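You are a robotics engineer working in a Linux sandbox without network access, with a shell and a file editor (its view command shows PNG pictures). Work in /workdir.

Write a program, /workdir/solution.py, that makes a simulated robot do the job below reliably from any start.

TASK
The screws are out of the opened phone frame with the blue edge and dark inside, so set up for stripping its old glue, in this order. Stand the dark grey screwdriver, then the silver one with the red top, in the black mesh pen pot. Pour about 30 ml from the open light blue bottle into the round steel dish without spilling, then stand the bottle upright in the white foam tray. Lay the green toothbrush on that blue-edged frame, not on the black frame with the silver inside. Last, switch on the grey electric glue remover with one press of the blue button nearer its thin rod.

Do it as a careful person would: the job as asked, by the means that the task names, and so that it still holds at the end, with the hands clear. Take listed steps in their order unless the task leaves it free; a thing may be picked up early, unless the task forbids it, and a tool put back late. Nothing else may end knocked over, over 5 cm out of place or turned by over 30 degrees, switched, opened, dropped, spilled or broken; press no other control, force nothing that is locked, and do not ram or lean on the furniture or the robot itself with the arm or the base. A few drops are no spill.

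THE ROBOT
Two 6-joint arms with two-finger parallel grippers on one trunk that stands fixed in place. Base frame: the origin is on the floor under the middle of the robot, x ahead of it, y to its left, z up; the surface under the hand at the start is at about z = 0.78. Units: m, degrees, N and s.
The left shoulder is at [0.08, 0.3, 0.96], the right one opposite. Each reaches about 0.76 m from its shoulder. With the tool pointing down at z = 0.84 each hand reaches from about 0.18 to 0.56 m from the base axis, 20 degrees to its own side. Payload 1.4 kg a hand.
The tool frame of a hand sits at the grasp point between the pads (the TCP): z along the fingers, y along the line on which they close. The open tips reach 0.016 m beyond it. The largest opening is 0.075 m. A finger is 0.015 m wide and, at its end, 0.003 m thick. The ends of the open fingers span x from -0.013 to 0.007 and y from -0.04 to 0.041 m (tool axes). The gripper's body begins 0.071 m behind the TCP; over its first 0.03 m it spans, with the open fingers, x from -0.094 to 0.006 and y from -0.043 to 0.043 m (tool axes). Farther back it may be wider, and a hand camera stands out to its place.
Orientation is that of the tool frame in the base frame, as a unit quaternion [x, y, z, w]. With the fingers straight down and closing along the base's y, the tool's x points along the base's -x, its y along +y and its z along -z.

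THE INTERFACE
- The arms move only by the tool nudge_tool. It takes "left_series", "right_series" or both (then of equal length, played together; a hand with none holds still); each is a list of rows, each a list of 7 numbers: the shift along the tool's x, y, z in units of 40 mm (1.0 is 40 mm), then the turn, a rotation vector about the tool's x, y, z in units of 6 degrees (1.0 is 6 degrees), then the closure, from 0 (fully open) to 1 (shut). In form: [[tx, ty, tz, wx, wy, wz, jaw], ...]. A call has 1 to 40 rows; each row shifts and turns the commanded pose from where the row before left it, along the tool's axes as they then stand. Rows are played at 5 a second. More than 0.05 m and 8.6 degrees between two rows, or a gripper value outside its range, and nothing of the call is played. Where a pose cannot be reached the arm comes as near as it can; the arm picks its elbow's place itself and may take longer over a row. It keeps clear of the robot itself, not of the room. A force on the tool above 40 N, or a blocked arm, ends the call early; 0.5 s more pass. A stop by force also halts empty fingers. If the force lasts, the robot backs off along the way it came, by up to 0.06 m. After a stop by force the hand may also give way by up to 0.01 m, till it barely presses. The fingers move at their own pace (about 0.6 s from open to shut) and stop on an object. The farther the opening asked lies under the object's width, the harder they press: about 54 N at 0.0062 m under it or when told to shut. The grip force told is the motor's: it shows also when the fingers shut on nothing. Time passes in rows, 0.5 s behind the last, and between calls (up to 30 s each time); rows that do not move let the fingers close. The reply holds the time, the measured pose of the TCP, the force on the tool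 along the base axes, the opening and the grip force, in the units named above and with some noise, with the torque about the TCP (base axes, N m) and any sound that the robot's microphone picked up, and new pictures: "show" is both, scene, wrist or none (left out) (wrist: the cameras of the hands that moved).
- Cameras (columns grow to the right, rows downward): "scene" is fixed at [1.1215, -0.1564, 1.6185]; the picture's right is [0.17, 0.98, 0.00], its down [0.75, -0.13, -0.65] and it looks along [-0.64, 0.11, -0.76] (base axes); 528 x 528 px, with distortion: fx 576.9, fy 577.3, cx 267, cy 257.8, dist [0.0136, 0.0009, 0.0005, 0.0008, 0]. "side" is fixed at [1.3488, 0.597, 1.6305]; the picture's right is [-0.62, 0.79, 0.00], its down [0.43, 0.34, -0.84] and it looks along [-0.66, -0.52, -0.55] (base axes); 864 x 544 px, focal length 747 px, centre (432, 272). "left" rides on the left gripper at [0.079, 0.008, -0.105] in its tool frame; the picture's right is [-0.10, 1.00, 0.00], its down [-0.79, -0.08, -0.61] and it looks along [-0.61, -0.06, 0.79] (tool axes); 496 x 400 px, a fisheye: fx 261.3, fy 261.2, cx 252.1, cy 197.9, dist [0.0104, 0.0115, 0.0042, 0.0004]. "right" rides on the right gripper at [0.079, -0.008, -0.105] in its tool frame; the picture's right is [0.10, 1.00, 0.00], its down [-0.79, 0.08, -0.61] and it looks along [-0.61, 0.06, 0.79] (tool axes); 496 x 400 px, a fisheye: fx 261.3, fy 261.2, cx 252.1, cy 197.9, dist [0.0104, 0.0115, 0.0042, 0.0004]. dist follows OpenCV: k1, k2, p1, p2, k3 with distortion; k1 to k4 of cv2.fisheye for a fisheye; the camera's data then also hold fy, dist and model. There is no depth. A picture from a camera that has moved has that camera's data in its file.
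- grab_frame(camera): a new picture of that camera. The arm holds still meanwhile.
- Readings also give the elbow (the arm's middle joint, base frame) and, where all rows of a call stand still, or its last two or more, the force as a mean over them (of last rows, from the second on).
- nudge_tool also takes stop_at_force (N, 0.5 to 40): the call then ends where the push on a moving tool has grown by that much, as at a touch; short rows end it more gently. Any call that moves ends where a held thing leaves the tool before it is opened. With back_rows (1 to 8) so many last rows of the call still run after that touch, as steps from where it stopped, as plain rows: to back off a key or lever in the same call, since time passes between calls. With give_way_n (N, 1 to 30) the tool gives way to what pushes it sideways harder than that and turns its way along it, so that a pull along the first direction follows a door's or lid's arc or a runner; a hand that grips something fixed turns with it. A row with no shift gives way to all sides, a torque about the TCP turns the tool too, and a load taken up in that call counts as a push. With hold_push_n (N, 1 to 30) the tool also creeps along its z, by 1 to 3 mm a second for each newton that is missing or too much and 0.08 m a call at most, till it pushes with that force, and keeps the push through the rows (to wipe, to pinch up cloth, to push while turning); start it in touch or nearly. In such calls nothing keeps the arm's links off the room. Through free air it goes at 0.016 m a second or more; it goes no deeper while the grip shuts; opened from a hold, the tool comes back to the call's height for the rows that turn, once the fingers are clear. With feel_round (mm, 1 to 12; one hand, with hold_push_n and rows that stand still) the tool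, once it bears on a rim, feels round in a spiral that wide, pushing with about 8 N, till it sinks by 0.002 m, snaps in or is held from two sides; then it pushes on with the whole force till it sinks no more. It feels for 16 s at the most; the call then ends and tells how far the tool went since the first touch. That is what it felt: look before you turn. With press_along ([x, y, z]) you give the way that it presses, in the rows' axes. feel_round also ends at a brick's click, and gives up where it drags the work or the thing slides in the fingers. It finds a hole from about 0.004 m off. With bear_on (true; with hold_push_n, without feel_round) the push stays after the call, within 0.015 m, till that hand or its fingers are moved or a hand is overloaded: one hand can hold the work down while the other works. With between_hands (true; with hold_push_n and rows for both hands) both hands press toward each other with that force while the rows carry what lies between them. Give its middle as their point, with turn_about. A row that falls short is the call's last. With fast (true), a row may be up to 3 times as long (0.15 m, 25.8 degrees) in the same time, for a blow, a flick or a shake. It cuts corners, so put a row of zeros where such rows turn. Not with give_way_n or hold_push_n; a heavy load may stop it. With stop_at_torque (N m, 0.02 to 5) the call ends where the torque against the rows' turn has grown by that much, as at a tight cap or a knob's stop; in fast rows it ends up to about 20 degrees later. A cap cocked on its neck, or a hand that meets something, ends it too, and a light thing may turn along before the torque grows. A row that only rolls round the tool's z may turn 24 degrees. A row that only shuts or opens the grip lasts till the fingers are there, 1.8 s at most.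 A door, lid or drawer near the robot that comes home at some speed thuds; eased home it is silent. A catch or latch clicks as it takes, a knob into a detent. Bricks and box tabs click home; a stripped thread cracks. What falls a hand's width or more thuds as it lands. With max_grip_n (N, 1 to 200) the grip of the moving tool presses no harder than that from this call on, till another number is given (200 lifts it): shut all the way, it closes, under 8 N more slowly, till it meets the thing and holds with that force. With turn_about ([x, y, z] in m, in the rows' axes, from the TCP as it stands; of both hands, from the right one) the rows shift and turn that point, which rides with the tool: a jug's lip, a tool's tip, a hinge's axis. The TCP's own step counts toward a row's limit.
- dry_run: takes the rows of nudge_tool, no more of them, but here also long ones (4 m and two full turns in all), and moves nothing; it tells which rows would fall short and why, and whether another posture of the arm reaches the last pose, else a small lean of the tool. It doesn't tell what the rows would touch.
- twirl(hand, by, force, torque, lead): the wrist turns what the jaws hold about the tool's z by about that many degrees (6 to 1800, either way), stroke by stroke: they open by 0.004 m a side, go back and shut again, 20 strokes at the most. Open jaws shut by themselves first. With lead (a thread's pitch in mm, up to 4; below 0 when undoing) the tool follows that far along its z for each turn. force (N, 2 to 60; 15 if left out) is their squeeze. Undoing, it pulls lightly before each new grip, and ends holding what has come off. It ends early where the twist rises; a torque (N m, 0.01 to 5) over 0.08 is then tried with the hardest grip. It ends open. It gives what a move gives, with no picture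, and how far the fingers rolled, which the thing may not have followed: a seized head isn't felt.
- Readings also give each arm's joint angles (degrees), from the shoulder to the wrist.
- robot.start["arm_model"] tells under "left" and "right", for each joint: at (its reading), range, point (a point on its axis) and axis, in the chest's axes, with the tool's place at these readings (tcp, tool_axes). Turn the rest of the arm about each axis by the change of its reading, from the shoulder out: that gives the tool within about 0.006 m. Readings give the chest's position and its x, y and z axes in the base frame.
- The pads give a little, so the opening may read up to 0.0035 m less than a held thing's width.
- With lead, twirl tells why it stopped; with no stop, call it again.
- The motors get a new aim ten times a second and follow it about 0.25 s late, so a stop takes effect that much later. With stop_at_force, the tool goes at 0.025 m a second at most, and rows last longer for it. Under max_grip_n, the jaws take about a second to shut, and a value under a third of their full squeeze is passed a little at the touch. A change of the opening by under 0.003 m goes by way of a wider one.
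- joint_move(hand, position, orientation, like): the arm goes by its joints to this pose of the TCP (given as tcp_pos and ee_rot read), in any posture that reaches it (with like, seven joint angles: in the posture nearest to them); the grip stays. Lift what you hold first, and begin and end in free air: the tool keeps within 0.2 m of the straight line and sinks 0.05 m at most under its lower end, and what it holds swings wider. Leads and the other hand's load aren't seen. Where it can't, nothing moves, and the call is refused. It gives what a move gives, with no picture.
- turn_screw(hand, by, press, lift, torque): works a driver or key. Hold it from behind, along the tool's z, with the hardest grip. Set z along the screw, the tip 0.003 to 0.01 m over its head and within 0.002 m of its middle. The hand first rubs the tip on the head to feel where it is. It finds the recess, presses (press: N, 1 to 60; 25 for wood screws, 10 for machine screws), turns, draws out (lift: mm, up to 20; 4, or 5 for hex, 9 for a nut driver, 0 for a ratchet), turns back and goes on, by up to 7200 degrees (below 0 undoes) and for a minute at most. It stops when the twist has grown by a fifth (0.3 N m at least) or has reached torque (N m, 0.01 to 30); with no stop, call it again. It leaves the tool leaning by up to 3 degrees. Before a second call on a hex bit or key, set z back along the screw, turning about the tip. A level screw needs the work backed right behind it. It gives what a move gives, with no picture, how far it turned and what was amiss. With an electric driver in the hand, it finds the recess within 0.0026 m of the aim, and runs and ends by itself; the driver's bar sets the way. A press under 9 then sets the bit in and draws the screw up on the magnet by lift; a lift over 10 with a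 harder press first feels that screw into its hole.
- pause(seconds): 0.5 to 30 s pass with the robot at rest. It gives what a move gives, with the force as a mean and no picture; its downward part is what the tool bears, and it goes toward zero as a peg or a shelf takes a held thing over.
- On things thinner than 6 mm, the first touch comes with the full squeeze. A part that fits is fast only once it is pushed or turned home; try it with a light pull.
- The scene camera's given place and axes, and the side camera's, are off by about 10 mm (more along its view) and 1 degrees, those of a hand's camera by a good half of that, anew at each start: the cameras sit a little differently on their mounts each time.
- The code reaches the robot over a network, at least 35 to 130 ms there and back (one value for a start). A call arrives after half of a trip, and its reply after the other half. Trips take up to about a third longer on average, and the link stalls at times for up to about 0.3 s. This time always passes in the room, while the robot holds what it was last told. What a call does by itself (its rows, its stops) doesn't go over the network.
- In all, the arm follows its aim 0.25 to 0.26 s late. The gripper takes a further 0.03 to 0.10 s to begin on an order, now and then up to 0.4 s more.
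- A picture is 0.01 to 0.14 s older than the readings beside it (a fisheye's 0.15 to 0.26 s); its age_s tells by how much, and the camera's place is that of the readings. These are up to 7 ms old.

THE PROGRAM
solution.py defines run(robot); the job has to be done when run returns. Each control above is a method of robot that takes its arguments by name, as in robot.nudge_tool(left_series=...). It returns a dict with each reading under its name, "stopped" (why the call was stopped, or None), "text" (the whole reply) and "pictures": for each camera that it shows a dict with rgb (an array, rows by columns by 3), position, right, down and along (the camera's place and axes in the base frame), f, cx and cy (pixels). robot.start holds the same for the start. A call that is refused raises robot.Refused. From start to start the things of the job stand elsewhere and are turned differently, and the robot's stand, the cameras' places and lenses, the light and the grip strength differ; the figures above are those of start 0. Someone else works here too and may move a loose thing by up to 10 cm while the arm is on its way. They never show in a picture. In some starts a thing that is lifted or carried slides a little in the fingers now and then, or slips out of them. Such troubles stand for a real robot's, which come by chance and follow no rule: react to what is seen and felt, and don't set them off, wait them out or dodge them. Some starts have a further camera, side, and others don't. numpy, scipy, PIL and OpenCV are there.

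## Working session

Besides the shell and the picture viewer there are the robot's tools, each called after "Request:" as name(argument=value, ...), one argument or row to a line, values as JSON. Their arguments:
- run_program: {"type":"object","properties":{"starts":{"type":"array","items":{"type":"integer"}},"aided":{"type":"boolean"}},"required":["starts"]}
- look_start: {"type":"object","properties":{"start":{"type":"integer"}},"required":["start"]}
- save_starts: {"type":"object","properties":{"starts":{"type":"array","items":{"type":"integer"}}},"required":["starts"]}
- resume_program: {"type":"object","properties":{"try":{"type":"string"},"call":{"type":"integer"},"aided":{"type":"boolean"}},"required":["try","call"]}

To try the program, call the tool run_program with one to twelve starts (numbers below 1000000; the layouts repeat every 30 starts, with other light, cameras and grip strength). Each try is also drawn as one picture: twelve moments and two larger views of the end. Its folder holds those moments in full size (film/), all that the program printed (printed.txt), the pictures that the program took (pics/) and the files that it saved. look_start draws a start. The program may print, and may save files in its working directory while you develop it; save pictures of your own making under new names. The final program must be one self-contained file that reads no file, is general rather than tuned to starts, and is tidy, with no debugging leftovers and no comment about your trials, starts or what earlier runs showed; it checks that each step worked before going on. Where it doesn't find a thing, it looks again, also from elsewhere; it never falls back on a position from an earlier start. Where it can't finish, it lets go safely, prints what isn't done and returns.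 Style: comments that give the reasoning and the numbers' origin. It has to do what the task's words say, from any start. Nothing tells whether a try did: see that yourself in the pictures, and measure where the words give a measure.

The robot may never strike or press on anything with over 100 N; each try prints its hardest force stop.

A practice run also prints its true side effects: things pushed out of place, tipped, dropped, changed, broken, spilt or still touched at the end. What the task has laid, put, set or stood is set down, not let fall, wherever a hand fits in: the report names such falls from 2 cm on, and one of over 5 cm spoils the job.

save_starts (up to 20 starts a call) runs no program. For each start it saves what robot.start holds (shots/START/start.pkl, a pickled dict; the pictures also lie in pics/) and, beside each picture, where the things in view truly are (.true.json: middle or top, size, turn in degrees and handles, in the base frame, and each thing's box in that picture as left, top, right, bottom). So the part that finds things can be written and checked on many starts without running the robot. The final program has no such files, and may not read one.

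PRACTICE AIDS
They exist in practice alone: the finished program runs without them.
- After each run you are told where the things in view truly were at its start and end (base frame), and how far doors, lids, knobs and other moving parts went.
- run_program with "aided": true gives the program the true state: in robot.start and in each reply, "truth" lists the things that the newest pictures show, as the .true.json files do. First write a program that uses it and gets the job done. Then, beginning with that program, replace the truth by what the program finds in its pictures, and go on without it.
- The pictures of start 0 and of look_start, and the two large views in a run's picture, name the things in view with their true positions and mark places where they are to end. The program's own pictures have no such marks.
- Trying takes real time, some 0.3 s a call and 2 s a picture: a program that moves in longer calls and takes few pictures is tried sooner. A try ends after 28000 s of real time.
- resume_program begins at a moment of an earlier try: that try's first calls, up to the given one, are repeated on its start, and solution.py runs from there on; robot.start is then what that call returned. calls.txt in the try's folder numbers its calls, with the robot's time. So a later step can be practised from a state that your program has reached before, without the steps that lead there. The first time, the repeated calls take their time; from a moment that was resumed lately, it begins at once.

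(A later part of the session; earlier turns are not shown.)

```bash
cd /workdir; cat src/h_hands.py
```

```text
# ---------------------------------------------------------------------------
# Finding, taking and putting down
# ---------------------------------------------------------------------------

class Handler(Cell):
    SURE, FAIR = 0.8, 0.7                  # things score 0.85 and more in close pictures, look-alikes under 0.8
    EXTENT = (0.05, -0.9), (0.9, 0.7)      # the part of the bench that the arms can reach
    ROOMY = 0.33                           # a plan with this merit leaves the fingers some 6 mm

    def __init__(self, robot):
        super().__init__(robot)
        self.places = {}   # model -> its pose, as last seen
        self.potted = {}   # screwdriver -> its pose from the pot's foot
        self.random = np.random.default_rng(0)

    # -- finding

    def remember(self, model, frame):
        self.places[model] = frame
        if model.tube:
            self.room.note_tube(model.name, frame[:2, 3], *model.tube)
        for driver, inside in self.potted.items():
            self.room.shapes[driver.name] = carried(pose(position=self.places[POT][:3, 3]) @ inside, driver.shape)

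    def take_stock(self):
        views = self.survey.views
        tops = {level: TopView(views, level, *self.EXTENT) for level in {model.level for model in THINGS}}
        for model in THINGS:
            for _, frame in model.find(views, tops[model.level])[:1]:
                self.remember(model, frame)

    def guesses(self, model):
        """Where to look for a thing: where it was last, then what new and ever wider looks suggest."""
        if model in self.places:
            yield self.places[model]
        for wider in (0, 3):
            views = []
            for arm in self.arms.values():
                if wider and not arm.thing:
                    views += self.look_round(arm, wider)
                self.park(arm)
            views += self.watch()
            for score, frame in model.find(views, TopView(views, model.level, *self.EXTENT))[:2]:
                note("guess", model, score, frame)  #D
                if score > 0.45:
                    yield frame

    def nearby(self, model, guess, views):
        """The best score and pose at the guess, or else within 0.2 m of it."""
        best = model.refit(guess, views, 0.003)
        if best[0] < self.SURE:
            top = TopView(views, model.level, guess[:2, 3] - 0.2, guess[:2, 3] + 0.2)
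            best = max([best, *model.find(views, top)], key=lambda fit: fit[0])
        return best

    def inspect(self, model, guess):
        """A thing's score and pose in two new close pictures of the guess, and those pictures."""
        middle, views = apply(guess, model.shape[:, :3]).mean(0), []
        if model.tube:
            self.room.tubes["guess"] = guess[:2, 3], *model.tube
        for slant in model.slants:
            views.append(self.peek(middle, slant, far=0.25 if model in (POT, BOTTLE) else 0.19, avoid=views))
        self.room.tubes.pop("guess", None)
        score, frame = self.nearby(model, guess, views)
        note("locate", model, score, frame, views)  #D
        # A find off to the side does not count: half of it may be out of sight.
        return score * (apart(frame, guess) < 0.02), frame, views

    def locate(self, model):
        """Where a thing is now, and the close pictures that show it."""
        def inspections():
            for guess in self.guesses(model):
                for _ in range(3):
                    score, frame, views = self.inspect(model, guess)
                    yield score, frame, views
                    # It may have been moved, perhaps between the two pictures.
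                    score, guess = self.nearby(model, guess, views[-1:] + self.watch())
                    note("moved?", model, score, guess)  #D
                    if score < 0.6:
                        break
                    self.remember(model, guess)

        best = 0, None
        for score, frame, views in inspections():
            if score > self.SURE:
                break
            best = max(best, (score, frame), key=lambda fit: fit[0])
        else:   # in poor light a fair likeness has to do, if there is no better one on the whole bench
            score, frame, views = self.inspect(model, best[1]) if best[0] > self.FAIR else (0, None, None)
        if score < self.FAIR:
            raise Setback(f"the {model.name} is not to be found")
        self.remember(model, frame)
        return frame, views

    def still_there(self, model, views):
        score, frame = model.refit(self.places[model], views, 0.003)
        note("there?", model, score, drift(frame, self.places[model]), views)  #D
        return score > 0.57 and drift(frame, self.places[model]) < 0.009

    def check_neighbours(self, arm, *others):
        """Before a hand goes down: make sure that no tall thing, but for the `others`, has been moved into its way."""
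        here = arm.tool
        for model in {POT, BOTTLE}.intersection(self.places).difference(others):
            before = self.places[model]
            if apart(here @ shift(z=-0.08), before) < 0.32:
                score, frame = self.nearby(model, before, self.watch())
                note("near", model, apart(here @ shift(z=-0.08), before), score, apart(frame, before))  #D
                if score > 0.62 and apart(frame, before) > 0.02:
                    if apart(self.locate(model)[0], before) > 0.01:
                        raise Setback(f"the {model.name} has been moved")
                    self.park(arm.other)
                    arm.travel(here)

    def free_places(self, model):
        """Resting poses on the bare bench, with 25 mm of room all round."""
        top = TopView(self.watch(), 0.0, *self.EXTENT)
        parts, _ = ndimage.label(top.shows(BARE) == 0)
        bare = (parts == 0) | (np.bincount(parts.ravel())[parts] < 12)   # specks of dirt do not count
        room = ndimage.distance_transform_edt(bare, sampling=top.CELL).astype(np.float32)
        cells = top.grid[::12, ::12][room[::12, ::12] > 0.025]
        cell, yaw = combinations(np.arange(len(cells)), np.arange(16) * np.pi / 8)
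        places = model.lying(*cells[cell, :2].T, yaw)
        if len(places):
            places = places[(top.sample(room, apply(places, model.shape[:, :3])) - model.shape[:, 3]).min(1) > 0.02]
        return self.random.permutation(places)

    # -- planning

    def best_of(self, merit, bounds):
        """The random search can get stuck, so it starts anew while the plan is tight."""
        results = [optimise(merit, bounds, self.random)]
        while len(results) < 4 and -5 < max(value for value, _ in results) < 0.55:
            results.append(optimise(merit, bounds, self.random))
        return max(results, key=lambda result: result[0])

    def plan_grasp(self, model, grasp, frames, ways, opening):
        """How to take a thing so that these ways go best too: the merit, the arm and its pose.

        The thing may lie at any one of `frames`; the one that is best is returned last.
        """
        options, count = [], 1 + len(grasp.bounds)
        bounds = [(0, len(frames) - 0.01), *grasp.bounds] + [bound for _, more in ways for bound in more]
        for arm in self.arms.values():
            def merit(numbers):
                frame = frames[numbers[0].astype(int)]
                tool = grasp.tools(frame, *numbers[1:count])
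                return fetching_merit(arm, model, frame, tool, opening, ways, numbers[count:])
            value, numbers = self.best_of(merit, bounds)
            note("plan", model, arm.side, value, numbers)  #D
            frame = frames[int(numbers[0])]
            options.append((value, arm, grasp.tools(frame, *numbers[1:count]), frame))
        return max(options, key=lambda option: option[0])

    def plan_way(self, arm, way):
        """The best numbers for a way, with the thing as it lies in the hand."""
        value, numbers = self.best_of(lambda numbers: carrying_merit(arm, arm.thing, arm.hold, [way], numbers), way[1])
        note("way", arm.thing, arm.side, value, numbers)  #D
        if value < 0.05:
            raise Setback(f"the {arm.thing.name} cannot get there as it is held")
        return numbers

    def turning_plan(self, model, frame, ways, opening):
        """How to lay a screwdriver on a free place from which it gets into the pot more easily."""
        places = self.free_places(model)
        if not len(places):
            return 0, None, None, None
        grasps = [(arm, TURNING_GRASPS[model].tools(frame, tilt, flip))
                  for arm in self.arms.values() for tilt in (-0.3, 0, 0.3, 0.55) for flip in (0, 1)]
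        merits = np.array([fetching_merit(arm, model, frame, np.tile(tool, (len(places), 1, 1)), opening,
                                          [onto_bench(places)], [np.arange(len(places))]) for arm, tool in grasps])
        easy = merits.max(0) >= min(0.7, merits.max() - 0.1)
        second, _, _, place = self.plan_grasp(model, GRASPS[model], places[easy], ways, GRASPS[model].width + 0.018)
        merits = merits[:, drift(places, place).argmin()]
        return min(merits.max(), second), *grasps[merits.argmax()], place

    # -- taking

    def fetch(self, model, ways, may_turn=False):
        """Find a thing and take it in a way that suits what is to follow; returns the arm."""
        frame, views = self.locate(model)
        for arm in self.arms.values():
            self.park(arm)
        grasp = GRASPS[model]
        merit, arm, tool, _ = self.plan_grasp(model, grasp, frame[None], ways, grasp.fingers(frame, views)[0])
        if may_turn and merit < self.ROOMY:
            turning = TURNING_GRASPS[model]
            better, turner, first, place = self.turning_plan(model, frame, ways, turning.fingers(frame, views)[0])
            if better > merit + 0.1:
                self.take(turner, first, model, turning, views)
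                self.remember(model, self.deliver(turner, lambda _: onto_bench(place[None])))
                return self.fetch(model, ways)
        if merit < 0.1:
            raise Setback(f"no hand can take the {model.name} to its place")
        self.take(arm, tool, model, grasp, views)
        return arm

    def take(self, arm, tool, model, grasp, views):
        """Grasp a thing that has just been located in these views, and lift it."""
        frame = self.places[model]
        opening, aside = grasp.fingers(frame, views)
        hold = inverse(tool) @ frame
        self.park(arm.other)
        arm.opening = max(opening, 0.05)
        arm.travel(tool @ shift(z=-0.06))
        self.check_neighbours(arm, model)
        view = arm.look()
        score, seen = model.refit(frame, [view], 0.004)
        note("hover", model, score, seen, drift(seen, frame), view)  #D
        if score < 0.6 or drift(seen, frame) > 0.015:
            raise Setback(f"the {model.name} is no longer where it was")
        # This picture is taken in nearly the posture of the grasp, so it has the last word sideways.
        # Along its line of sight it is good to 3 mm only.
        error = (seen @ inverse(hold) - tool)[:3, 3]
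        across = tool[:3, 1] * (error @ tool[:3, 1])
        along = (error - across) * (1 - 0.003 / max(np.linalg.norm(error - across), 0.003))
        frame = pose(position=across + along) @ frame
        tool = pose(position=across + along + aside * frame[:3, 1]) @ tool
        arm.opening = opening
        arm.line(tool @ shift(z=-0.025))
        arm.settle(tool @ shift(z=-0.02), 0.002)
        miss = arm.settle(tool)
        note("down", model, miss, arm.tool)  #D
        if miss > 0.005:
            raise Setback(f"something is in the way of the fingers at the {model.name}")
        arm.grip(0.0)
        note("shut", model, arm.width, arm.look())  #D
        if not grasp.width - 0.0055 < arm.width < grasp.width + 0.004:   # the pads give by up to 3.5 mm
            raise Setback(f"the fingers did not close on the {model.name}")
        # The pads centre the thing and square it, so only its place between them is in question.
        actual = inverse(arm.tool) @ frame
        swing = turn("y", rotvec(actual @ inverse(hold))[1])
        arm.carry(model, pose((swing @ hold)[:3, :3], actual[:3, 3] * [1, 0, 1]))
        self.room.tubes.pop(model.name, None)
        arm.line(shift(z=0.075 if model is BOTTLE else 0.04) @ arm.tool, GENTLE)
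        self.check_hold(arm, arm.look())

    def check_hold(self, arm, view):
        """Make sure that the thing is still in the hand; returns whether it lies there as before."""
        model = arm.thing
        note("hold", model, arm.width, view, arm.hold)  #D
        if arm.width < 0.003:
            raise Setback(f"the {model.name} has slipped out of the fingers")
        # The places of the slim things leave room for a slide, but the bottle's tilt has to be exact.
        if model is BOTTLE:
            seen, slide = bottle_slide(view, arm.hold)
            note("slide", seen, slide, np.degrees(rotvec(slide)[1]))  #D
            if seen > 0.5 and not alike(slide, np.eye(4), 0.004, 0.07):   # three times the fit's scatter
                arm.carry(model, slide @ arm.hold)
                return False
        return True

    # -- putting down

    def approach(self, arm, way_to, target):
        """Bring the held thing to where its way to the target begins; returns that way and its numbers.

        On the way there the target may be moved or the thing may slide, so both are looked at again.
        """
        confirmed = target is None
        for _ in range(5):
            way = way_to(self.places.get(target))
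            self.park(arm.other)
            numbers = self.plan_way(arm, way)
            entry = way[0](*numbers)[0] @ inverse(arm.hold)
            arm.travel(entry)
            self.check_neighbours(arm, arm.thing, target)
            arm.settle(entry, 0.003)
            view = arm.look()
            if not self.check_hold(arm, view):
                continue
            if confirmed or self.still_there(target, [view, *self.watch()]):
                return way[0], numbers
            before = self.places[target]
            confirmed = drift(self.locate(target)[0], before) < 0.005   # then the arm only hid it
        raise Setback(f"the {arm.thing.name} cannot be lined up with its place")

    def deliver(self, arm, way_to, target=None):
        """Put the held thing down and withdraw; returns the pose in which it was let go."""
        model = arm.thing
        frames, numbers = self.approach(arm, way_to, target)
        run = frames(*numbers) @ inverse(arm.hold)
        arm.line(blend(run[-1], run[0], 0.008 / apart(run[-1], run[0])), GENTLE)
        miss = arm.settle(run[-1], 0.0015)
        view = arm.look()  #D
        note("put", model, miss, arm.width, view)  #D
        if target: self.still_there(target, [view, *self.watch()])  #D
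        # The last millimetres may be missing because it has touched down already.
        if miss > 0.018:
            raise Setback(f"the {model.name} met something on its way down")
        arm.grip(release_width(model))
        arm.carry(None)
        for tool in withdrawal(model, run):
            arm.line(tool, GENTLE)
        return frames(*numbers)[-1]

    def recover(self):
        """After a setback: put down whatever is held, on a free place, and take both hands away."""
        for arm in self.arms.values():
            model = arm.thing
            if model and arm.width < 0.003:
                # It has slipped out, and is somewhere below the hand. It gets a wide berth till it is found.
                frame = arm.tool @ arm.hold
                self.places[model] = model.lying(*frame[:2, 3], heading(frame))
                if model.tube:
                    self.room.tubes[model.name] = frame[:2, 3], model.tube[0] + 0.03, model.tube[1], 1.0
                arm.carry(None)
            elif not model and arm.width < FULL_OPEN - 0.01:
                arm.grip(arm.width + 0.01)
            if arm.tool[2, 3] < BENCH + 0.13:
                try:
                    arm.line(shift(z=0.04 if arm.thing else 0.01) @ arm.tool @ shift(z=0 if arm.thing else -0.04), GENTLE)
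                except Setback:
                    pass   # the way to the rest pose is planned from wherever the hand is
            self.park(arm)
        for arm in self.arms.values():
            model = arm.thing
            if model:
                way = onto_bench(np.array([self.places[model], *self.free_places(model)]))
                self.remember(model, self.deliver(arm, lambda _: way))
                self.park(arm)
```

```bash
cd /workdir; cat src/i_job.py src/z_dev.py
```

```text
# ---------------------------------------------------------------------------
# The job
# ---------------------------------------------------------------------------

class Job(Handler):
    WANTED = 30.0   # ml
    # Near the horizontal, one more degree tips out a wedge of the bottle's inside: 32 mm wide
    # and from 22 to 122 mm behind the lip, which makes 4 ml. At other tilts it is less.
    FLOW = 4.0
    FIRST_TILT = 83.0   # degrees; a half-full bottle is about to run, and one three quarters full has given under 20 ml

    def __init__(self, robot):
        super().__init__(robot)
        self.released = {}     # model -> the pose in which it was let go at its place
        self.gauge = None
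        self.poured, self.tilted = 0.0, None   # ml in the dish; the bottle's greatest tilt so far
        self.last_hold = None                  # how the bottle seemed to lie in the hand at that tilt
        self.clicked, self.first_display = False, None

    def settle_in(self, model, target, way_to, seen, may_turn=False):
        """Bring a thing to its place, unless it is there already, and see that it is."""
        if model in self.released and seen():
            return
        arm = next((arm for arm in self.arms.values() if arm.thing is model), None)
        arm = arm or self.fetch(model, [way_to(self.locate(target)[0])], may_turn)
        self.released[model] = self.deliver(arm, way_to, target)
        if model.tube:
            self.remember(model, self.released[model])
        if not seen():
            raise Setback(f"the {model.name} is not to be seen at the {target.name}")

    # -- the screwdrivers

    def in_pot(self, model):
        """Whether a screwdriver's cap shows at the pot's rim, as it does when the tip is on the floor."""
        views = []
        for slant in (0.0, 0.4, 0.4):
            views.append(self.peek(self.places[POT][:3, 3] + 0.08 * UP, slant, avoid=views))
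            _, pot = self.nearby(POT, self.places[POT], views[-1:])

            def frames(direction, lean, back):
                return standing(pot, model, direction, lean, 0 * lean, back, 0 * lean)
            score, numbers = optimise(lambda numbers: POTTED[model].score(frames(*numbers), views[-1:]),
                                      [(-np.pi, np.pi), (0.2, 0.72), (0.02, 0.037)], self.random)
            note("in pot", model, score, numbers, pot, views[-1])  #D
            if score > 0.75:   # a cap that is merely out of sight scores up to 0.7
                self.potted[model] = pose(position=-pot[:3, 3]) @ frames(*numbers)
                self.remember(POT, self.places[POT])
                break
        return model in self.potted

    def stand_driver(self, model):
        self.settle_in(model, POT, lambda pot: into_pot(pot, model), lambda: self.in_pot(model), may_turn=True)

    # -- the bottle

    def measure(self, arm):
        """The millilitres in the dish, seen past the bottle from always the same place."""
        for _ in range(3):
            dish = self.places[DISH]
            lookout = self.gauge and pose(position=dish[:3, 3]) @ self.gauge.lookout
            if not (self.gauge and self.gauge.camera == arm.side and arm.slack(arm.chain.backward(lookout)) > 0.03
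                    and arm.gap(arm.chain.backward(lookout)) > -0.02):
                # Refraction shifts the floor's picture the more, the lower the camera looks in.
                self.gauge, lookout = None, self.viewpoint([arm], dish[:3, 3] + 0.01 * UP, 0.92, 0.08, far=0.17)[1]
            arm.travel(lookout)
            arm.settle(lookout, 0.002)
            view = arm.look()
            self.check_hold(arm, view)
            if self.still_there(DISH, [view]):
                self.gauge = self.gauge or Gauge(view, dish, self.poured)
                amount, match = self.gauge.read(view, dish)
                note("gauge", self.tilted, amount, match, dish, view)  #D
                return amount
            self.locate(DISH)
        raise Setback("the inside of the dish cannot be seen")

    def tip(self, arm, frames, numbers, aim):
        """Tilt the bottle to `aim` degrees, wait for the flow to end, and tilt it back."""
        def sweep(start, end, pace):
            tilts = np.linspace(start, end, 2 + int(abs(end - start) / 4))[1:]
            arm.drive(arm.chain.backward(frames(*numbers, tilts) @ inverse(arm.hold)), pace)

        def tilt():
            return np.degrees(np.arccos((arm.tool @ arm.hold)[2, 2]))

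        # The soft joints are up to 2 degrees off their command, so the last bit is crept up on.
        command = aim - 3
        try:
            sweep(ENTRY_TILT, 70, GENTLE)
            sweep(70, command, CREEP)
            while tilt() < aim - 0.25 and command < aim + 4:
                step = np.clip(0.8 * (aim - tilt()), 0.3, 1.5)
                sweep(command, command + step, CREEP)
                command += step
            arm.send([arm.aim] * 25)   # the flow dies away within 5 s
            note("tipped", aim, command, tilt(), apply(arm.tool @ arm.hold, BOTTLE_LIP[None] * UP)[0] - self.places[DISH][:3, 3], arm.look())  #D
        finally:
            reached = tilt()
            if self.poured:   # a reckoning, which stands only if the dish has to be gauged from a new place
                self.poured += self.FLOW * max(reached - self.tilted, 0)
            self.tilted = max(reached, self.tilted or 0)
            sweep(reached, ENTRY_TILT, GENTLE)

    def pour(self):
        """Tilt the bottle a little farther each time, and measure what is in the dish in between."""
        ways = [over_dish(self.locate(DISH)[0]), into_tray(self.locate(TRAY)[0])]
        arm = self.fetch(BOTTLE, ways)
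        for _ in range(16):
            self.poured = self.measure(arm)
            missing = self.WANTED - self.poured
            if missing < 2:
                print(f"The dish holds about {self.poured:.0f} ml.")
                return
            # A bottle that holds enough has begun to run by 97 degrees, and is empty at 112.
            if (self.tilted or 0) > (112 if self.poured > 5 else 97):
                break
            frames, numbers = self.approach(arm, over_dish, DISH)
            if self.tilted and arm.hold is not self.last_hold:   # it has slid, perhaps before the last tilt
                self.tilted -= 1 + min(np.degrees(np.linalg.norm(rotvec(inverse(self.last_hold) @ arm.hold))), 9)
            self.last_hold = arm.hold
            # No step can give more than is missing. The first 8 ml hardly show, hence the limit.
            step = min(missing / self.FLOW, 3.5)
            self.tip(arm, frames, numbers, self.tilted + step if self.tilted else self.FIRST_TILT)
        raise Setback(f"the bottle gives no more than {self.poured:.0f} ml")

    def rests(self, model, target, look, reach):
        """Whether a thing is seen with that look, no farther than `reach` from the target's middle."""
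        views = []
        for slant in (*look.slants[::-1], 0.4):
            guess = self.released[model]
            views.append(self.peek(apply(guess, model.shape[:, :3]).mean(0), slant, avoid=views))
            score, frame = self.nearby(look, look.lying(*guess[:2, 3], heading(guess)), views[-2:])
            _, place = self.nearby(target, self.places[target], views[-2:])
            offset = (inverse(place) @ frame)[:2, 3]
            note("rests", model, score, frame, _, place, offset, views[-1])  #D
            if score > self.FAIR and (abs(offset) < reach).all():
                return True
        return False

    def stand_bottle(self):
        # The tray's floor is 170 by 80 mm and the bottle 37 mm wide.
        self.settle_in(BOTTLE, TRAY, into_tray, lambda: self.rests(BOTTLE, TRAY, STOOD_BOTTLE, (0.065, 0.024)))

    # -- the toothbrush and the glue remover

    def lay_toothbrush(self):
        # The frame is 150 by 72 mm.
        self.settle_in(TOOTHBRUSH, FRAME, onto_frame, lambda: self.rests(TOOTHBRUSH, FRAME, LAID_BRUSH, (0.04, 0.025)))

    def shows_off(self):
        """Find the glue remover and tell whether the display between its buttons still reads as at first."""
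        frame, views = self.locate(REMOVER)
        cells = plan_grid(np.arange(-0.033, -0.009, 0.00025), np.arange(-0.006, 0.006, 0.00025), 0.0265)
        display = views[0].sample(views[0].smooth[..., 1].copy(), apply(frame, cells))
        if self.first_display is None:
            self.first_display = display[12:-12, 10:-10].copy()
        match = cv2.matchTemplate(display, self.first_display, cv2.TM_CCOEFF_NORMED).max()
        note("display", match)  #D
        return match > 0.76   # the same letters match by over 0.85, and the running speed by under 0.65

    def press(self, frame):
        """Press the power button with the shut fingertips until it clicks."""
        def tools(spin, pitch, roll):
            slanted = turn("z", spin) @ turn("y", pitch) @ turn("x", roll) @ DOWN
            # The lowest part of the fingertips (10 by 6 mm) is to meet the button's middle, 28 mm up.
            low = np.clip(-10 * slanted[..., 2, :2], -1, 1) * [0.005, 0.003]
            return pose(position=frame[:3, 3] + 0.028 * UP) @ slanted @ shift(-0.001 - low[..., 0], -low[..., 1], -TIP)

        options = []
        for arm in self.arms.values():
            self.park(arm)
        for arm in self.arms.values():
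            def merit(numbers):
                run = shift(z=np.array([0.05, -0.003])) @ tools(*numbers)[:, None]
                return arm.merit([(run, 0.0, NOTHING, ())]) - 0.5 * np.hypot(*numbers[1:])
            value, numbers = self.best_of(merit, [(-np.pi, np.pi), (-0.5, 0.5), (-0.3, 0.3)])
            note("plan", arm.side, value, numbers)  #D
            options.append((value, arm, tools(*numbers)))
        value, arm, tool = max(options, key=lambda option: option[0])
        if value < 0:
            raise Setback("no hand can reach the power button")
        arm.opening = 0.05
        arm.travel(shift(z=0.05) @ tool)
        self.check_neighbours(arm)
        view = arm.look()
        score, seen = REMOVER.refit(frame, [view])
        note("hover", REMOVER, score, seen, drift(seen, frame), view)  #D
        if score < 0.6 or drift(seen, frame) > 0.008:
            raise Setback("the glue remover is no longer where it was")
        tool = pose(position=(seen - frame)[:3, 3] / 2) @ tool
        arm.grip(0.0)
        arm.line(shift(z=0.02) @ tool, GENTLE)
        arm.settle(shift(z=0.012) @ tool, 0.002)
        arm.settle(shift(z=0.006) @ tool)
        # Down in small steps, never back, so that there is one press only. The soft joints
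        # give about 1 mm for each newton, so even the last step presses with under 15 N.
        start = arm.aim
        for depth in np.arange(0.002, 0.025, 0.002):
            arm.send([shift(z=-depth) @ start])
            note("press", depth, (arm.tool - tool)[:3, 3], arm.reply[arm.side + "_ft_force"])  #D
            if "click" in arm.reply.get("heard", ""):
                self.clicked = True
                break
        arm.line(shift(z=0.05) @ tool, GENTLE)

    def switch_on(self):
        """One press only: a second one would switch it off again."""
        off = self.shows_off()
        if off and not self.clicked:
            self.press(self.places[REMOVER])
            off = self.shows_off()
        if off:
            raise Setback("its display has not changed")

    # -- the whole

    def work(self, todo):
        """Do the steps in their order. After a setback a step begins again, from what is then seen."""
        setbacks = 0
        while todo and setbacks < 5:
            task, step = todo[0]
            try:
                if setbacks:
                    self.recover()
                else: check(self, str(len(STEPS) - len(todo)))  #D
                step(self)
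                print("Done:", task)
                todo, setbacks = todo[1:], 0
            except (Setback, self.robot.Refused) as trouble:
                print(f"Could not {task}: {trouble}.")
                note("SETBACK", trouble)  #D
                setbacks += 1
        for _ in range(5):
            try:
                self.recover()
                break
            except (Setback, self.robot.Refused) as trouble:
                print(f"Could not clear the hands: {trouble}.")
        for task, _ in todo:
            print("Not done:", task)


STEPS = [("get to know the bench", Job.get_bearings),
         ("find the things", Job.take_stock),
         ("stand the dark grey screwdriver in the pen pot", lambda job: job.stand_driver(GREY_DRIVER)),
         ("stand the silver screwdriver in the pen pot", lambda job: job.stand_driver(SILVER_DRIVER)),
         ("pour 30 ml into the steel dish", Job.pour),
         ("stand the bottle in the foam tray", Job.stand_bottle),
         ("lay the toothbrush on the blue-edged frame", Job.lay_toothbrush),
         ("switch on the glue remover", Job.switch_on)]


def run(robot):
    Job(robot).work(STEPS)

import pickle, time, traceback, io, sys, glob
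JOB=[];FIX=[np.eye(4)]
TRUE={'dark grey screwdriver':'grey precision screwdriver','silver screwdriver':'silver precision screwdriver','green toothbrush':'cleaning toothbrush','light blue bottle':'alcohol bottle','pen pot':'pen pot','steel dish':'steel screw dish','blue-edged phone frame':'blue phone frame','glue remover':'glue remover power button'}
CENTRE={'dark grey screwdriver':[-.0065,0,0],'silver screwdriver':[.0645,0,0],'green toothbrush':[0,0,0],'light blue bottle':[0,0,.061]}
def tie(job):
    pairs=[(job.robot.truth[TRUE[m.name]]['centre'][:2],f[:2,3]) for m,f in job.places.items() if m in(POT,DISH,FRAME,REMOVER,BOTTLE,TOOTHBRUSH) and TRUE[m.name] in job.robot.truth]
    pairs=[p for p in pairs if np.linalg.norm(p[0]-p[1])<.035]
    if len(pairs)>2:
        a,b=np.array(pairs).swapaxes(0,1);A,B=(a-a.mean(0))@[1,1j],(b-b.mean(0))@[1,1j];R=turn('z',np.angle((B*A.conj()).sum()))
        FIX[0]=shift(*b.mean(0))@R@shift(*-a.mean(0));P('   [tie]',show(FIX[0]),(1000*(apply(FIX[0],np.c_[a,0*a[:,0]])[:,:2]-b)).round(0).tolist())
class Rec:
    def __init__(s,robot): s.robot=robot;s.start=robot.start;s.Refused=robot.Refused;s.log=[('start',{},robot.start)];s.truth={};s.held=np.zeros(4);s.base=0;s.see(robot.start)
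    def see(s,r):
        T=[t for t in r.get('truth',None) or [] if 'centre' in t];names=[t['name'] for t in T]
        for t in T:
            if any(w in t['name'] for w in('band','swivel','pick','pin','phone screw','board','battery','leg','rod')) or t['name']=='phone': continue
            o=s.truth.setdefault(t['name'],t);held=None
            if JOB:
                for arm in JOB[0].arms.values():
                    if arm.thing and TRUE[arm.thing.name]==t['name']: held=arm
            if held and held.side+'_tcp_pos' in r:
                tool=JOB[0].survey.correct(held.side,pose(Rotation.from_quat(r[held.side+'_ee_rot']).as_matrix(),r[held.side+'_tcp_pos']))
                th=tool@held.hold;c=apply(FIX[0],np.array([t['centre']]))[0];mid=CENTRE[held.thing.name]
                e=1000*(apply(inverse(tool),c[None])[0]-apply(held.hold,np.array([mid]))[0])
                tilt=np.degrees(np.arccos(th[2,2])) if held.thing is BOTTLE else np.degrees(np.arcsin(abs(th[2,0])))
                now=np.r_[e,t.get('tilt',0)-tilt]
                if abs(now-s.held).max()>2.5 or 'pictures' in r and r['pictures']: P('   [held]',s.base+len(s.log)-1,'err',e.round(0),'tilt',t.get('tilt'),'%.1f'%tilt,'w',r[held.side+'_grip_width']);s.held=now
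                s.truth[t['name']]=t
            elif not held and np.linalg.norm(np.subtract(o['centre'],t['centre']))>.004:
                P('   [truth]',t['name'],o['centre'],'->',t['centre'],t.get('yaw'),t.get('tilt'),'call',s.base+len(s.log)-1);s.truth[t['name']]=t
    def __getattr__(s,n):
        def f(**k):
            r=getattr(s.robot,n)(**k);s.log.append((n,k,{a:b for a,b in r.items() if a not in('pictures','text')}));s.see(r)
            if r.get('stopped') or any('sound' in key or 'heard' in key for key in r): P('   [call %d]'%(s.base+len(s.log)-1),r.get('stopped'),{key:v for key,v in r.items() if 'sound' in key or 'heard' in key})
            return r
        return f
    def save(s): pickle.dump(s.log,open('log.pkl','wb'))
np.set_printoptions(suppress=True,precision=3,linewidth=200)
F=open('out.txt','w');NV=[0];REC=[None]
def P(*a): print(*a,file=F,flush=True)
def show(a):
    if isinstance(a,Model): return a.name
    if isinstance(a,View):
        NV[0]+=1;cv2.imwrite('v%03d.png'%NV[0],a.lens['rgb'][...,::-1]);pickle.dump((a.camera,a.lens,a.told_tool,a.tool,a.frame,REC[0] and len(REC[0].log)-1),open('v%03d.pkl'%NV[0],'wb'));return '<v%03d %s>'%(NV[0],a.camera)
    if isinstance(a,list) and a and isinstance(a[0],View): return ' '.join(map(show,a))
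    if isinstance(a,np.ndarray) and a.shape==(4,4): return '(%.1f %.1f %.1f |%.0f)'%(*(1000*a[:3,3]),np.degrees(heading(a)))
    if isinstance(a,(float,np.floating)): return '%.4f'%a
    return str(a)
import resource
RSS=lambda:resource.getrusage(resource.RUSAGE_SELF).ru_maxrss//1000
T0=time.time()
def note(*a): P('%4d %4.0f %4.0f'%(REC[0].base+len(REC[0].log)-1,time.process_time(),time.time()-T0) if REC[0] else '',*map(show,a))
def _view(t):
    cam,lens,tt,tool,frame,wob,us=t;v=View(cam,lens);v.told_tool,v.tool,v.frame,v.wobble=tt,tool,frame,wob;v.usable=us.astype(np.float32);v.tones[...,3]=v.usable;return v
class Pk(pickle.Pickler):
    def persistent_id(s,o):
        if isinstance(o,Rec): return 'robot'
        if isinstance(o,Model): return [k for k,v in globals().items() if v is o][0]
        if (isinstance(o,type) or o is _view) and globals().get(o.__name__) is o and o.__module__==Rec.__module__: return o.__name__
    def reducer_override(s,o):
        if type(o) is View: return _view,((o.camera,o.lens,o.told_tool,o.tool,o.frame,o.wobble,o.usable.astype(np.uint8)),)
        return NotImplemented
def load(path,robot):
    class Un(pickle.Unpickler):
        def persistent_load(s,k): return robot if k=='robot' else globals()[k]
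    n,job=Un(open(path,'rb')).load()
    if robot is not None: robot.base=n
    S=job.survey
    if not hasattr(S,'recent'): S.recent=[];S.sightings={(S.views[v],m):r for (v,m),r in S.sightings.items()}
    return job
def check(job,name):
    if name in '01': return
    if not JOB: JOB.append(job);tie(job)
    n=job.robot.base+len(job.robot.log)-1;Pk(open('ck_%s.pkl'%name,'wb')).dump((n,job));P('== checkpoint',name,'call',n,'rss',RSS())
exp=run
def run(robot):
    robot=REC[0]=Rec(robot)
    try: exp(robot)
    except Exception: P(traceback.format_exc()); print('EXC')
    finally: P('== end rss',RSS());robot.save()
```

```bash
cd /workdir; cat src/e_gauge.py; cat off.py; grep -v "^   \[held\]" runs/027_start27/out.txt | grep -n -E "gauge|tipped|SETBACK|checkpoint|truth|slide|call" | cut -c1-200 | head -120
```

```text
def bottle_slide(view, hold):
    """How well (0 to 1) the held bottle's outline is seen by the hand's camera, and how it has slid.

    The slide is given in the tool frame; it is a shift along the pads and a turn between them.
    """
    eye = apply(inverse(view.tool @ hold), view.eye[None])[0]
    toward = unit(eye * [1, 1, 0])
    across, edges = np.cross(UP, toward), []   # points on the outline, each with the way out
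    # The body up to the fingers, then the shoulder and the neck, which show between them.
    for z in np.r_[0.004:inverse(hold)[2, 3] - 0.016:0.002, 0.095:0.104:0.002, 0.108:0.119:0.002]:
        radius, slope = np.interp(z, [0.09, 0.102, 0.105, 0.106], [0.0182, 0.012, 0.0112, 0.0086]), 0.52 * (0.09 < z < 0.105)
        ahead = (radius - slope * (eye[2] - z)) / (eye @ toward)   # where the line of sight grazes it
        for sign in (-1, 1):
            out = sign * np.sqrt(1 - ahead ** 2) * across + ahead * toward
            edges.append((z * UP + radius * out, unit(out + slope * UP)))
    for z, radius, out, count in ((0.0, 0.0168, -UP, 20), (0.12, 0.0086, UP, 10)):   # the foot and the lip
        half = np.sign((z * UP - eye) @ out) * toward   # the half of the circle that sticks out
        edges += [(z * UP + radius * (np.sin(a) * across + np.cos(a) * half), out) for a in np.linspace(-1, 1, count)]
    points, outs = np.array(edges).swapaxes(0, 1)
    pairs = np.vstack([points - 0.0006 * outs, points + 0.0006 * outs])
    reach = np.array([0.014, 0.014, 0.4, 0.003, 0.05])

    def cost(numbers):
        x, z, angle, y, askew = numbers   # the last two allow for the fingers' play
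        bottles = view.tool @ shift(x, y, z) @ turn("y", angle) @ turn(hold[:3, :3] @ toward, askew) @ hold
        step = np.linalg.norm(np.subtract(*np.split(view.sample(view.smooth, apply(bottles, pairs)), 2, 1)), axis=-1)
        # A step of 40 in colour is a fair edge, and a stronger one counts little more.
        return 0.02 * np.square(numbers.T / reach).sum(1) - (step / (step + 40)).mean(1)

    best = differential_evolution(cost, np.c_[-reach, reach], strategy="rand1bin", mutation=0.5, recombination=0.9,
                                  popsize=60, tol=0.002, seed=0, polish=False, updating="deferred", vectorized=True)
    return -best.fun, shift(x=best.x[0], z=best.x[1]) @ turn("y", best.x[2])


class Gauge:
    """Measures the clear liquid in the dish by how far refraction lifts the shiny edge of its floor."""

    # The inside as radius and height over the floor, measured in close pictures:
    # a flat floor, a fillet, and a sloping wall up to the rim.
    INSIDE = np.array([[0.0, 0.0], [0.0328, 0.0], [0.0355, 0.0009], [0.0376, 0.0033], [0.0445, 0.0233]])
    RIM, INDEX = 0.045, 1.38   # the rim's outer radius; the refractive index of isopropyl alcohol

    def __init__(self, view, dish, known):
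        """Take a picture with a `known` amount as the reference. Later ones must be from the same place."""
        self.camera, self.lookout = view.camera, pose(position=-dish[:3, 3]) @ view.tool
        self.depths = np.linspace(0, 0.015, 151)
        areas = np.pi * np.interp(self.depths[1:], *self.INSIDE[1:, ::-1].T) ** 2
        self.volumes = 1e6 * self.depths[1] * np.r_[0, np.cumsum(areas)]
        self.reference = self.edges(view, self.rim(view, dish), np.interp(known, self.volumes, self.depths))

    def rim(self, view, dish):
        """The middle of the rim as this very picture shows it, to a fraction of a pixel."""
        centre, outward = dish[:3, 3] + DISH.tube[1] * UP, ring(1.0, 0.0, count=120)[:, :3]
        for reach in (0.008, 0.003, 0.002):
            steps = np.linspace(-reach, reach, 41)
            colours = view.sample(view.smooth, centre + outward[:, None] * (self.RIM + steps)[:, None])
            # Going outward, grey steel turns to orange: the bench, or its mirror image in the outer wall.
            rise = ndimage.gaussian_filter1d(colours[..., 0] - colours[..., 2], 0.008 / reach, order=1)
            rays = centre + self.RIM * outward - view.eye
            slopes = outward - UP * ((outward * rays).sum(1) / rays[:, 2])[:, None]
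            found, move = steps[rise.argmax(1)], np.zeros(3)
            for tolerance in (reach, 0.001, 0.0004, 0.0004):
                weight = rise.max(1).clip(0) / (1 + ((found - slopes @ move) / tolerance) ** 2)
                move = np.linalg.lstsq(slopes * weight[:, None], found * weight, rcond=None)[0]
            centre = centre + move
        return centre

    def edges(self, view, rim, depth):
        """How the brightness changes across the far fillet, looked up where this depth would show it."""
        radii = np.linspace(0.029, 0.0392, 52)
        heights = np.interp(radii, *self.INSIDE.T)
        angles = np.arctan2(*(rim - view.eye)[1::-1]) + np.linspace(-1.1, 1.1, 100)[:, None]
        points = rim + np.stack(np.broadcast_arrays(radii * np.cos(angles), radii * np.sin(angles),
                                                    heights - self.INSIDE[-1, 1]), -1)
        rays = unit(points - view.eye)
        bent = np.sqrt(self.INDEX ** 2 - 1 + rays[..., 2] ** 2)   # Snell's law
        lift = np.maximum(depth - heights, 0) * (1 / abs(rays[..., 2]) - 1 / bent)
        shade = view.sample(view.tones, points + lift[..., None] * rays * [1, 1, 0])[..., 0]
        return unit(ndimage.gaussian_filter1d(shade.mean(0), 1.5, order=1))

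    def read(self, view, dish):
        """The millilitres in the dish, and how well (0 to 1) its floor then matches the reference."""
        rim = self.rim(view, dish)
        matches = [self.edges(view, rim, depth) @ self.reference for depth in self.depths]
        return self.volumes[np.argmax(matches)], max(matches)
"""offline: from off import * ; ck(path) -> job ; replay(dir, tail) runs the tail's exp on the recorded log"""
import rp,sys,os,pickle,traceback,numpy as np
G={'__name__':'offline'}
rp.code(G);os.makedirs('/tmp/off',exist_ok=True);os.chdir('/tmp/off')
exec(compile(open('/workdir/src/z_dev.py').read(),'z_dev','exec'),G);G['F']=sys.stdout;os.chdir('/workdir')
_show=G['show']
G['show']=lambda a:'<view>' if isinstance(a,G['View']) else _show(a)
G['check']=lambda *a:None
globals().update({k:v for k,v in G.items() if not k.startswith('__')})
def ck(path): return G['load'](path,None)
def V(d,n): return rp.mk(pickle.load(open(f'{d}/v{n:03d}.pkl','rb')),G)
def replay(d,tail):
    """returns the locals of every frame at the end"""
    exec(compile(open(f'/workdir/src/{tail}.py').read(),tail,'exec'),G)
    r=G['REC'][0]=G['Rec'](rp.Replay(d))
    try: G['exp'](r)
    except BaseException as e:
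        print('stopped:',repr(e));tb=e.__traceback__;out={}
        while tb: out[tb.tb_frame.f_code.co_name]=tb.tb_frame.f_locals;tb=tb.tb_next
        return out
2:== checkpoint 2 call 36 rss 416
18:== checkpoint 3 call 74 rss 416
27:   [call 98] stopped in row 1 (left hand): the held thing left the tool; the commanded pose is now the measured one {}
28:  99   81  468 SETBACK the left arm did not finish its move (stopped in row 1 (left hand): the held thing left the tool; the commanded pose is now the measured one)
44:== checkpoint 4 call 141 rss 416
55: 167  122  702 slide 0.6720 (-1.3 0.0 3.2 |0) -1.1238
57: 172  123  713 slide 0.6952 (-1.5 0.0 2.8 |0) 0.2679
59: 172  123  713 gauge None 0.0000 1.0000 (646.6 -108.5 780.0 |0) <v050 right>
62: 179  124  738 slide 0.6459 (-0.1 0.0 1.9 |0) -0.0410
64: 188  125  807 tipped 83.0000 83.8470 82.9020 [ 0.006 -0.008  0.089] <v055 right>
66: 192  125  865 slide 0.6811 (-2.3 0.0 7.1 |0) -4.1139
68: 192  125  865 gauge 82.9020 0.3442 1.0000 (646.6 -108.5 780.0 |0) <v058 right>
72: 197  127  886 slide 0.6896 (-0.5 0.0 -0.4 |0) 1.1030
74: 207  127  942 tipped 81.2881 82.5648 81.5634 [-0.002  0.012  0.091] <v063 right>
76: 214  128  971 slide 0.6851 (-0.8 0.0 1.3 |0) -3.4358
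78: 214  128  971 gauge 81.5629 1.0514 0.9999 (646.6 -108.5 780.0 |0) <v066 right>
82: 220  130  992 slide 0.6868 (-0.9 0.0 0.5 |0) -3.1735
84: 230  130 1036 tipped 85.0629 86.3297 85.3153 [-0.002  0.011  0.088] <v071 right>
86: 236  130 1062 slide 0.6864 (-0.4 0.0 1.3 |0) -4.2644
88: 236  131 1062 gauge 85.3148 1.0514 0.9997 (646.6 -108.5 780.0 |0) <v074 right>
92: 240  132 1077 slide 0.6849 (1.0 0.0 -1.6 |0) -0.7985
94: 251  133 1119 tipped 83.5504 84.9731 83.8010 [-0.001  0.011  0.1  ] <v079 right>
96: 257  133 1142 slide 0.6868 (-0.3 0.0 0.1 |0) 0.2651
98: 257  133 1142 gauge 83.8010 0.3442 0.9999 (646.6 -108.5 780.0 |0) <v082 right>
102: 261  135 1157 slide 0.6846 (-0.5 0.0 -0.8 |0) 1.0716
104: 270  135 1209 tipped 87.3010 88.3179 87.1591 [-0.001  0.011  0.087] <v087 right>
106: 275  136 1229 slide 0.6848 (0.2 0.0 -0.5 |0) -0.3946
108: 275  136 1229 gauge 87.1590 9.0784 0.9985 (646.6 -108.5 780.0 |0) <v090 right>
112: 280  138 1246 slide 0.6884 (1.0 0.0 -0.9 |0) -0.8262
114: 289  138 1303 tipped 90.6590 91.6891 90.4908 [0.    0.011 0.094] <v095 right>
116: 293  138 1323 slide 0.6815 (-0.6 0.0 0.8 |0) -1.6721
118: 293  138 1323 gauge 90.4908 25.2637 0.9758 (646.6 -108.5 780.0 |0) <v098 right>
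122: 298  141 1343 slide 0.6784 (0.0 0.0 -0.4 |0) -2.4159
124: 307  141 1383 tipped 91.6749 92.6637 91.6502 [0.001 0.01  0.091] <v103 right>
126: 314  142 1407 slide 0.6792 (-0.5 0.0 1.1 |0) -1.6479
128: 314  142 1408 gauge 91.6502 24.7981 0.9762 (646.6 -108.5 780.0 |0) <v106 right>
131: 317  144 1430 slide 0.6779 (2.7 0.0 -0.6 |0) -3.8881
133: 326  144 1471 tipped 92.9507 93.8462 93.0415 [ 0.006 -0.007  0.093] <v111 right>
135: 330  145 1502 slide 0.6750 (-0.8 0.0 1.1 |0) -2.2561
137: 330  145 1503 gauge 93.0412 25.7301 0.9802 (646.6 -108.5 780.0 |0) <v114 right>
141: 335  147 1523 slide 0.6830 (-0.2 0.0 0.2 |0) -2.7006
143: 344  148 1586 tipped 94.1087 95.0321 94.0021 [-0.001  0.012  0.099] <v119 right>
145: 352  148 1620 slide 0.6746 (-1.0 0.0 1.9 |0) -4.8663
147: 352  148 1620 gauge 94.0021 25.7301 0.9763 (646.6 -108.5 780.0 |0) <v122 right>
150: 355  150 1646 slide 0.6690 (3.3 0.0 -1.5 |0) -1.1427
152: 365  150 1688 tipped 89.2033 90.1539 89.2572 [ 0.006 -0.007  0.095] <v127 right>
154: 369  151 1718 slide 0.6752 (0.2 0.0 0.8 |0) -2.9733
156: 369  151 1718 gauge 89.2572 26.1974 0.9775 (646.6 -108.5 780.0 |0) <v130 right>
160: 374  153 1737 slide 0.6739 (0.2 0.0 -0.4 |0) -2.9604
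162: 383  154 1779 tipped 90.2079 91.0990 89.8483 [-0.001  0.011  0.09 ] <v135 right>
164: 387  154 1799 slide 0.6744 (-0.1 0.0 0.8 |0) -2.8095
166: 387  154 1799 gauge 89.8483 26.1974 0.9772 (646.6 -108.5 780.0 |0) <v138 right>
170: 393  156 1814 slide 0.6733 (-0.1 0.0 -0.3 |0) -2.6131
172: 402  156 1853 tipped 90.7990 91.7337 90.7263 [-0.001  0.012  0.092] <v143 right>
174: 406  157 1874 slide 0.6777 (-0.2 0.0 0.9 |0) -2.3656
176: 406  157 1875 gauge 90.7259 26.1974 0.9781 (646.6 -108.5 780.0 |0) <v146 right>
180: 411  159 1894 slide 0.6749 (0.5 0.0 -0.5 |0) -3.1495
182: 420  159 1933 tipped 91.6766 92.4792 91.5940 [-0.002  0.012  0.095] <v151 right>
184: 424  160 1959 slide 0.6683 (-0.3 0.0 1.6 |0) -7.2211
186: 424  160 1959 gauge 91.5940 25.7301 0.9773 (646.6 -108.5 780.0 |0) <v154 right>
190: 429  162 1981 slide 0.6647 (1.7 0.0 -2.0 |0) -1.4888
192: 438  163 2026 tipped 84.4404 85.0225 84.1365 [-0.002  0.013  0.098] <v159 right>
194: 442  163 2044 slide 0.6656 (0.7 0.0 -0.6 |0) -0.7116
196: 442  164 2044 gauge 84.1365 26.1974 0.9768 (646.6 -108.5 780.0 |0) <v162 right>
199: 448  165 2065 slide 0.6296 (1.3 0.0 -0.4 |0) 0.8865
201: 457  165 2099 tipped 85.0871 85.8810 84.8951 [ 0.007 -0.007  0.097] <v167 right>
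203: 461  166 2125 slide 0.6647 (0.7 0.0 -0.4 |0) -0.7675
205: 461  166 2125 gauge 84.8948 25.7301 0.9778 (646.6 -108.5 780.0 |0) <v170 right>
208: 468  167 2148 slide 0.6301 (1.6 0.0 -0.3 |0) 0.8301
210: 477  168 2189 tipped 85.9622 86.9813 85.9184 [ 0.005 -0.008  0.089] <v175 right>
211: 478  168 2200 SETBACK the bottle gives no more than 30 ml
214: 485  169 2226 slide 0.6602 (-0.4 0.0 0.3 |0) 0.1445
225: 523  177 2322 slide 0.6927 (0.6 0.0 -0.1 |0) -0.0544
227: 526  178 2339 slide 0.7066 (0.9 0.0 -1.6 |0) 0.9573
229: 526  178 2340 gauge 85.9182 26.6655 0.9758 (646.4 -108.8 780.0 |0) <v189 right>
232: 529  179 2365 slide 0.6793 (3.6 0.0 -2.3 |0) -0.4299
236: 534  184 2413 slide 0.7011 (-2.6 0.0 0.3 |0) 1.6660
238: 544  184 2451 tipped 76.7518 77.4854 76.9238 [-0.     0.014  0.101] <v195 right>
240: 550  185 2471 slide 0.7038 (-2.3 0.0 0.8 |0) 0.9900
242: 550  185 2471 gauge 76.9238 26.1974 0.9752 (646.4 -108.8 780.0 |0) <v198 right>
246: 555  190 2510 slide 0.6957 (-2.4 0.0 0.2 |0) 1.2256
248: 564  190 2561 tipped 77.8744 78.6672 77.9499 [-0.002  0.015  0.101] <v203 right>
250: 572  190 2589 slide 0.7079 (-2.6 0.0 0.9 |0) 1.0049
252: 572  191 2589 gauge 77.9499 26.1974 0.9774 (646.4 -108.8 780.0 |0) <v206 right>
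256: 578  195 2620 slide 0.7014 (-2.7 0.0 0.0 |0) 1.6911
258: 588  196 2667 tipped 78.9005 79.6484 78.8890 [-0.001  0.015  0.1  ] <v211 right>
260: 594  196 2695 slide 0.7050 (-2.8 0.0 1.1 |0) 1.1159
262: 594  196 2695 gauge 78.8890 26.1974 0.9794 (646.4 -108.8 780.0 |0) <v214 right>
266: 599  200 2717 slide 0.7057 (-2.2 0.0 -0.2 |0) 1.3126
268: 608  201 2766 tipped 79.8396 80.2646 79.6051 [-0.001  0.014  0.096] <v219 right>
270: 614  201 2783 slide 0.7029 (-2.4 0.0 0.7 |0) 0.4633
272: 614  201 2783 gauge 79.6047 26.1974 0.9749 (646.4 -108.8 780.0 |0) <v222 right>
276: 620  206 2805 slide 0.7042 (-2.5 0.0 -0.5 |0) 1.5194
278: 629  206 2832 tipped 80.5554 81.1861 80.4205 [-0.     0.014  0.092] <v227 right>
280: 634  207 2847 slide 0.7057 (-2.4 0.0 0.5 |0) 0.8812
282: 634  207 2848 gauge 80.4205 26.6655 0.9801 (646.4 -108.8 780.0 |0) <v230 right>
286: 640  212 2869 slide 0.7048 (-2.4 0.0 -0.5 |0) 1.4687
288: 649  213 2897 tipped 81.2541 81.9427 81.2314 [0.    0.013 0.093] <v235 right>
290: 656  213 2916 slide 0.7074 (-2.3 0.0 0.0 |0) 0.7747
292: 656  213 2916 gauge 81.2313 26.1974 0.9771 (646.4 -108.8 780.0 |0) <v238 right>
295: 660  218 2946 slide 0.6478 (0.1 0.0 -0.7 |0) -0.0126
297: 670  218 2984 tipped 82.1819 83.2995 82.1635 [ 0.007 -0.008  0.096] <v243 right>
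299: 674  218 3013 slide 0.7065 (-2.0 0.0 0.1 |0) 0.8459
301: 674  219 3013 gauge 82.1632 25.7301 0.9797 (646.4 -108.8 780.0 |0) <v246 right>
305: 679  224 3039 slide 0.7028 (-2.3 0.0 -0.6 |0) 1.2143
307: 688  224 3081 tipped 83.2307 83.8349 83.1980 [-0.     0.013  0.089] <v251 right>
309: 693  224 3100 slide 0.7090 (-2.1 0.0 0.4 |0) 0.4361
311: 693  224 3100 gauge 83.1980 26.1974 0.9776 (646.4 -108.8 780.0 |0) <v254 right>
315: 697  229 3125 slide 0.6929 (-2.4 0.0 -0.7 |0) 1.8694
317: 706  229 3158 tipped 84.1487 84.8118 83.9404 [0.    0.012 0.089] <v259 right>
319: 712  230 3181 slide 0.7034 (-2.2 0.0 0.2 |0) -1.3941
321: 712  230 3181 gauge 83.9401 26.6655 0.9780 (646.4 -108.8 780.0 |0) <v262 right>
325: 717  235 3201 slide 0.6983 (-2.3 0.0 -0.5 |0) -0.5017
327: 726  235 3229 tipped 84.7737 85.2565 84.7542 [0.    0.012 0.088] <v267 right>
329: 734  236 3252 slide 0.7056 (-2.1 0.0 0.2 |0) -1.5555
331: 734  236 3252 gauge 84.7542 26.1974 0.9779 (646.4 -108.8 780.0 |0) <v270 right>
335: 739  241 3277 slide 0.6979 (-2.4 0.0 -0.6 |0) -0.9242
337: 749  241 3312 tipped 85.7048 86.5944 85.8181 [0.    0.012 0.084] <v275 right>
339: 757  242 3337 slide 0.7037 (-2.6 0.0 0.4 |0) -1.2196
341: 757  242 3337 gauge 85.8177 26.1974 0.9785 (646.4 -108.8 780.0 |0) <v278 right>
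```

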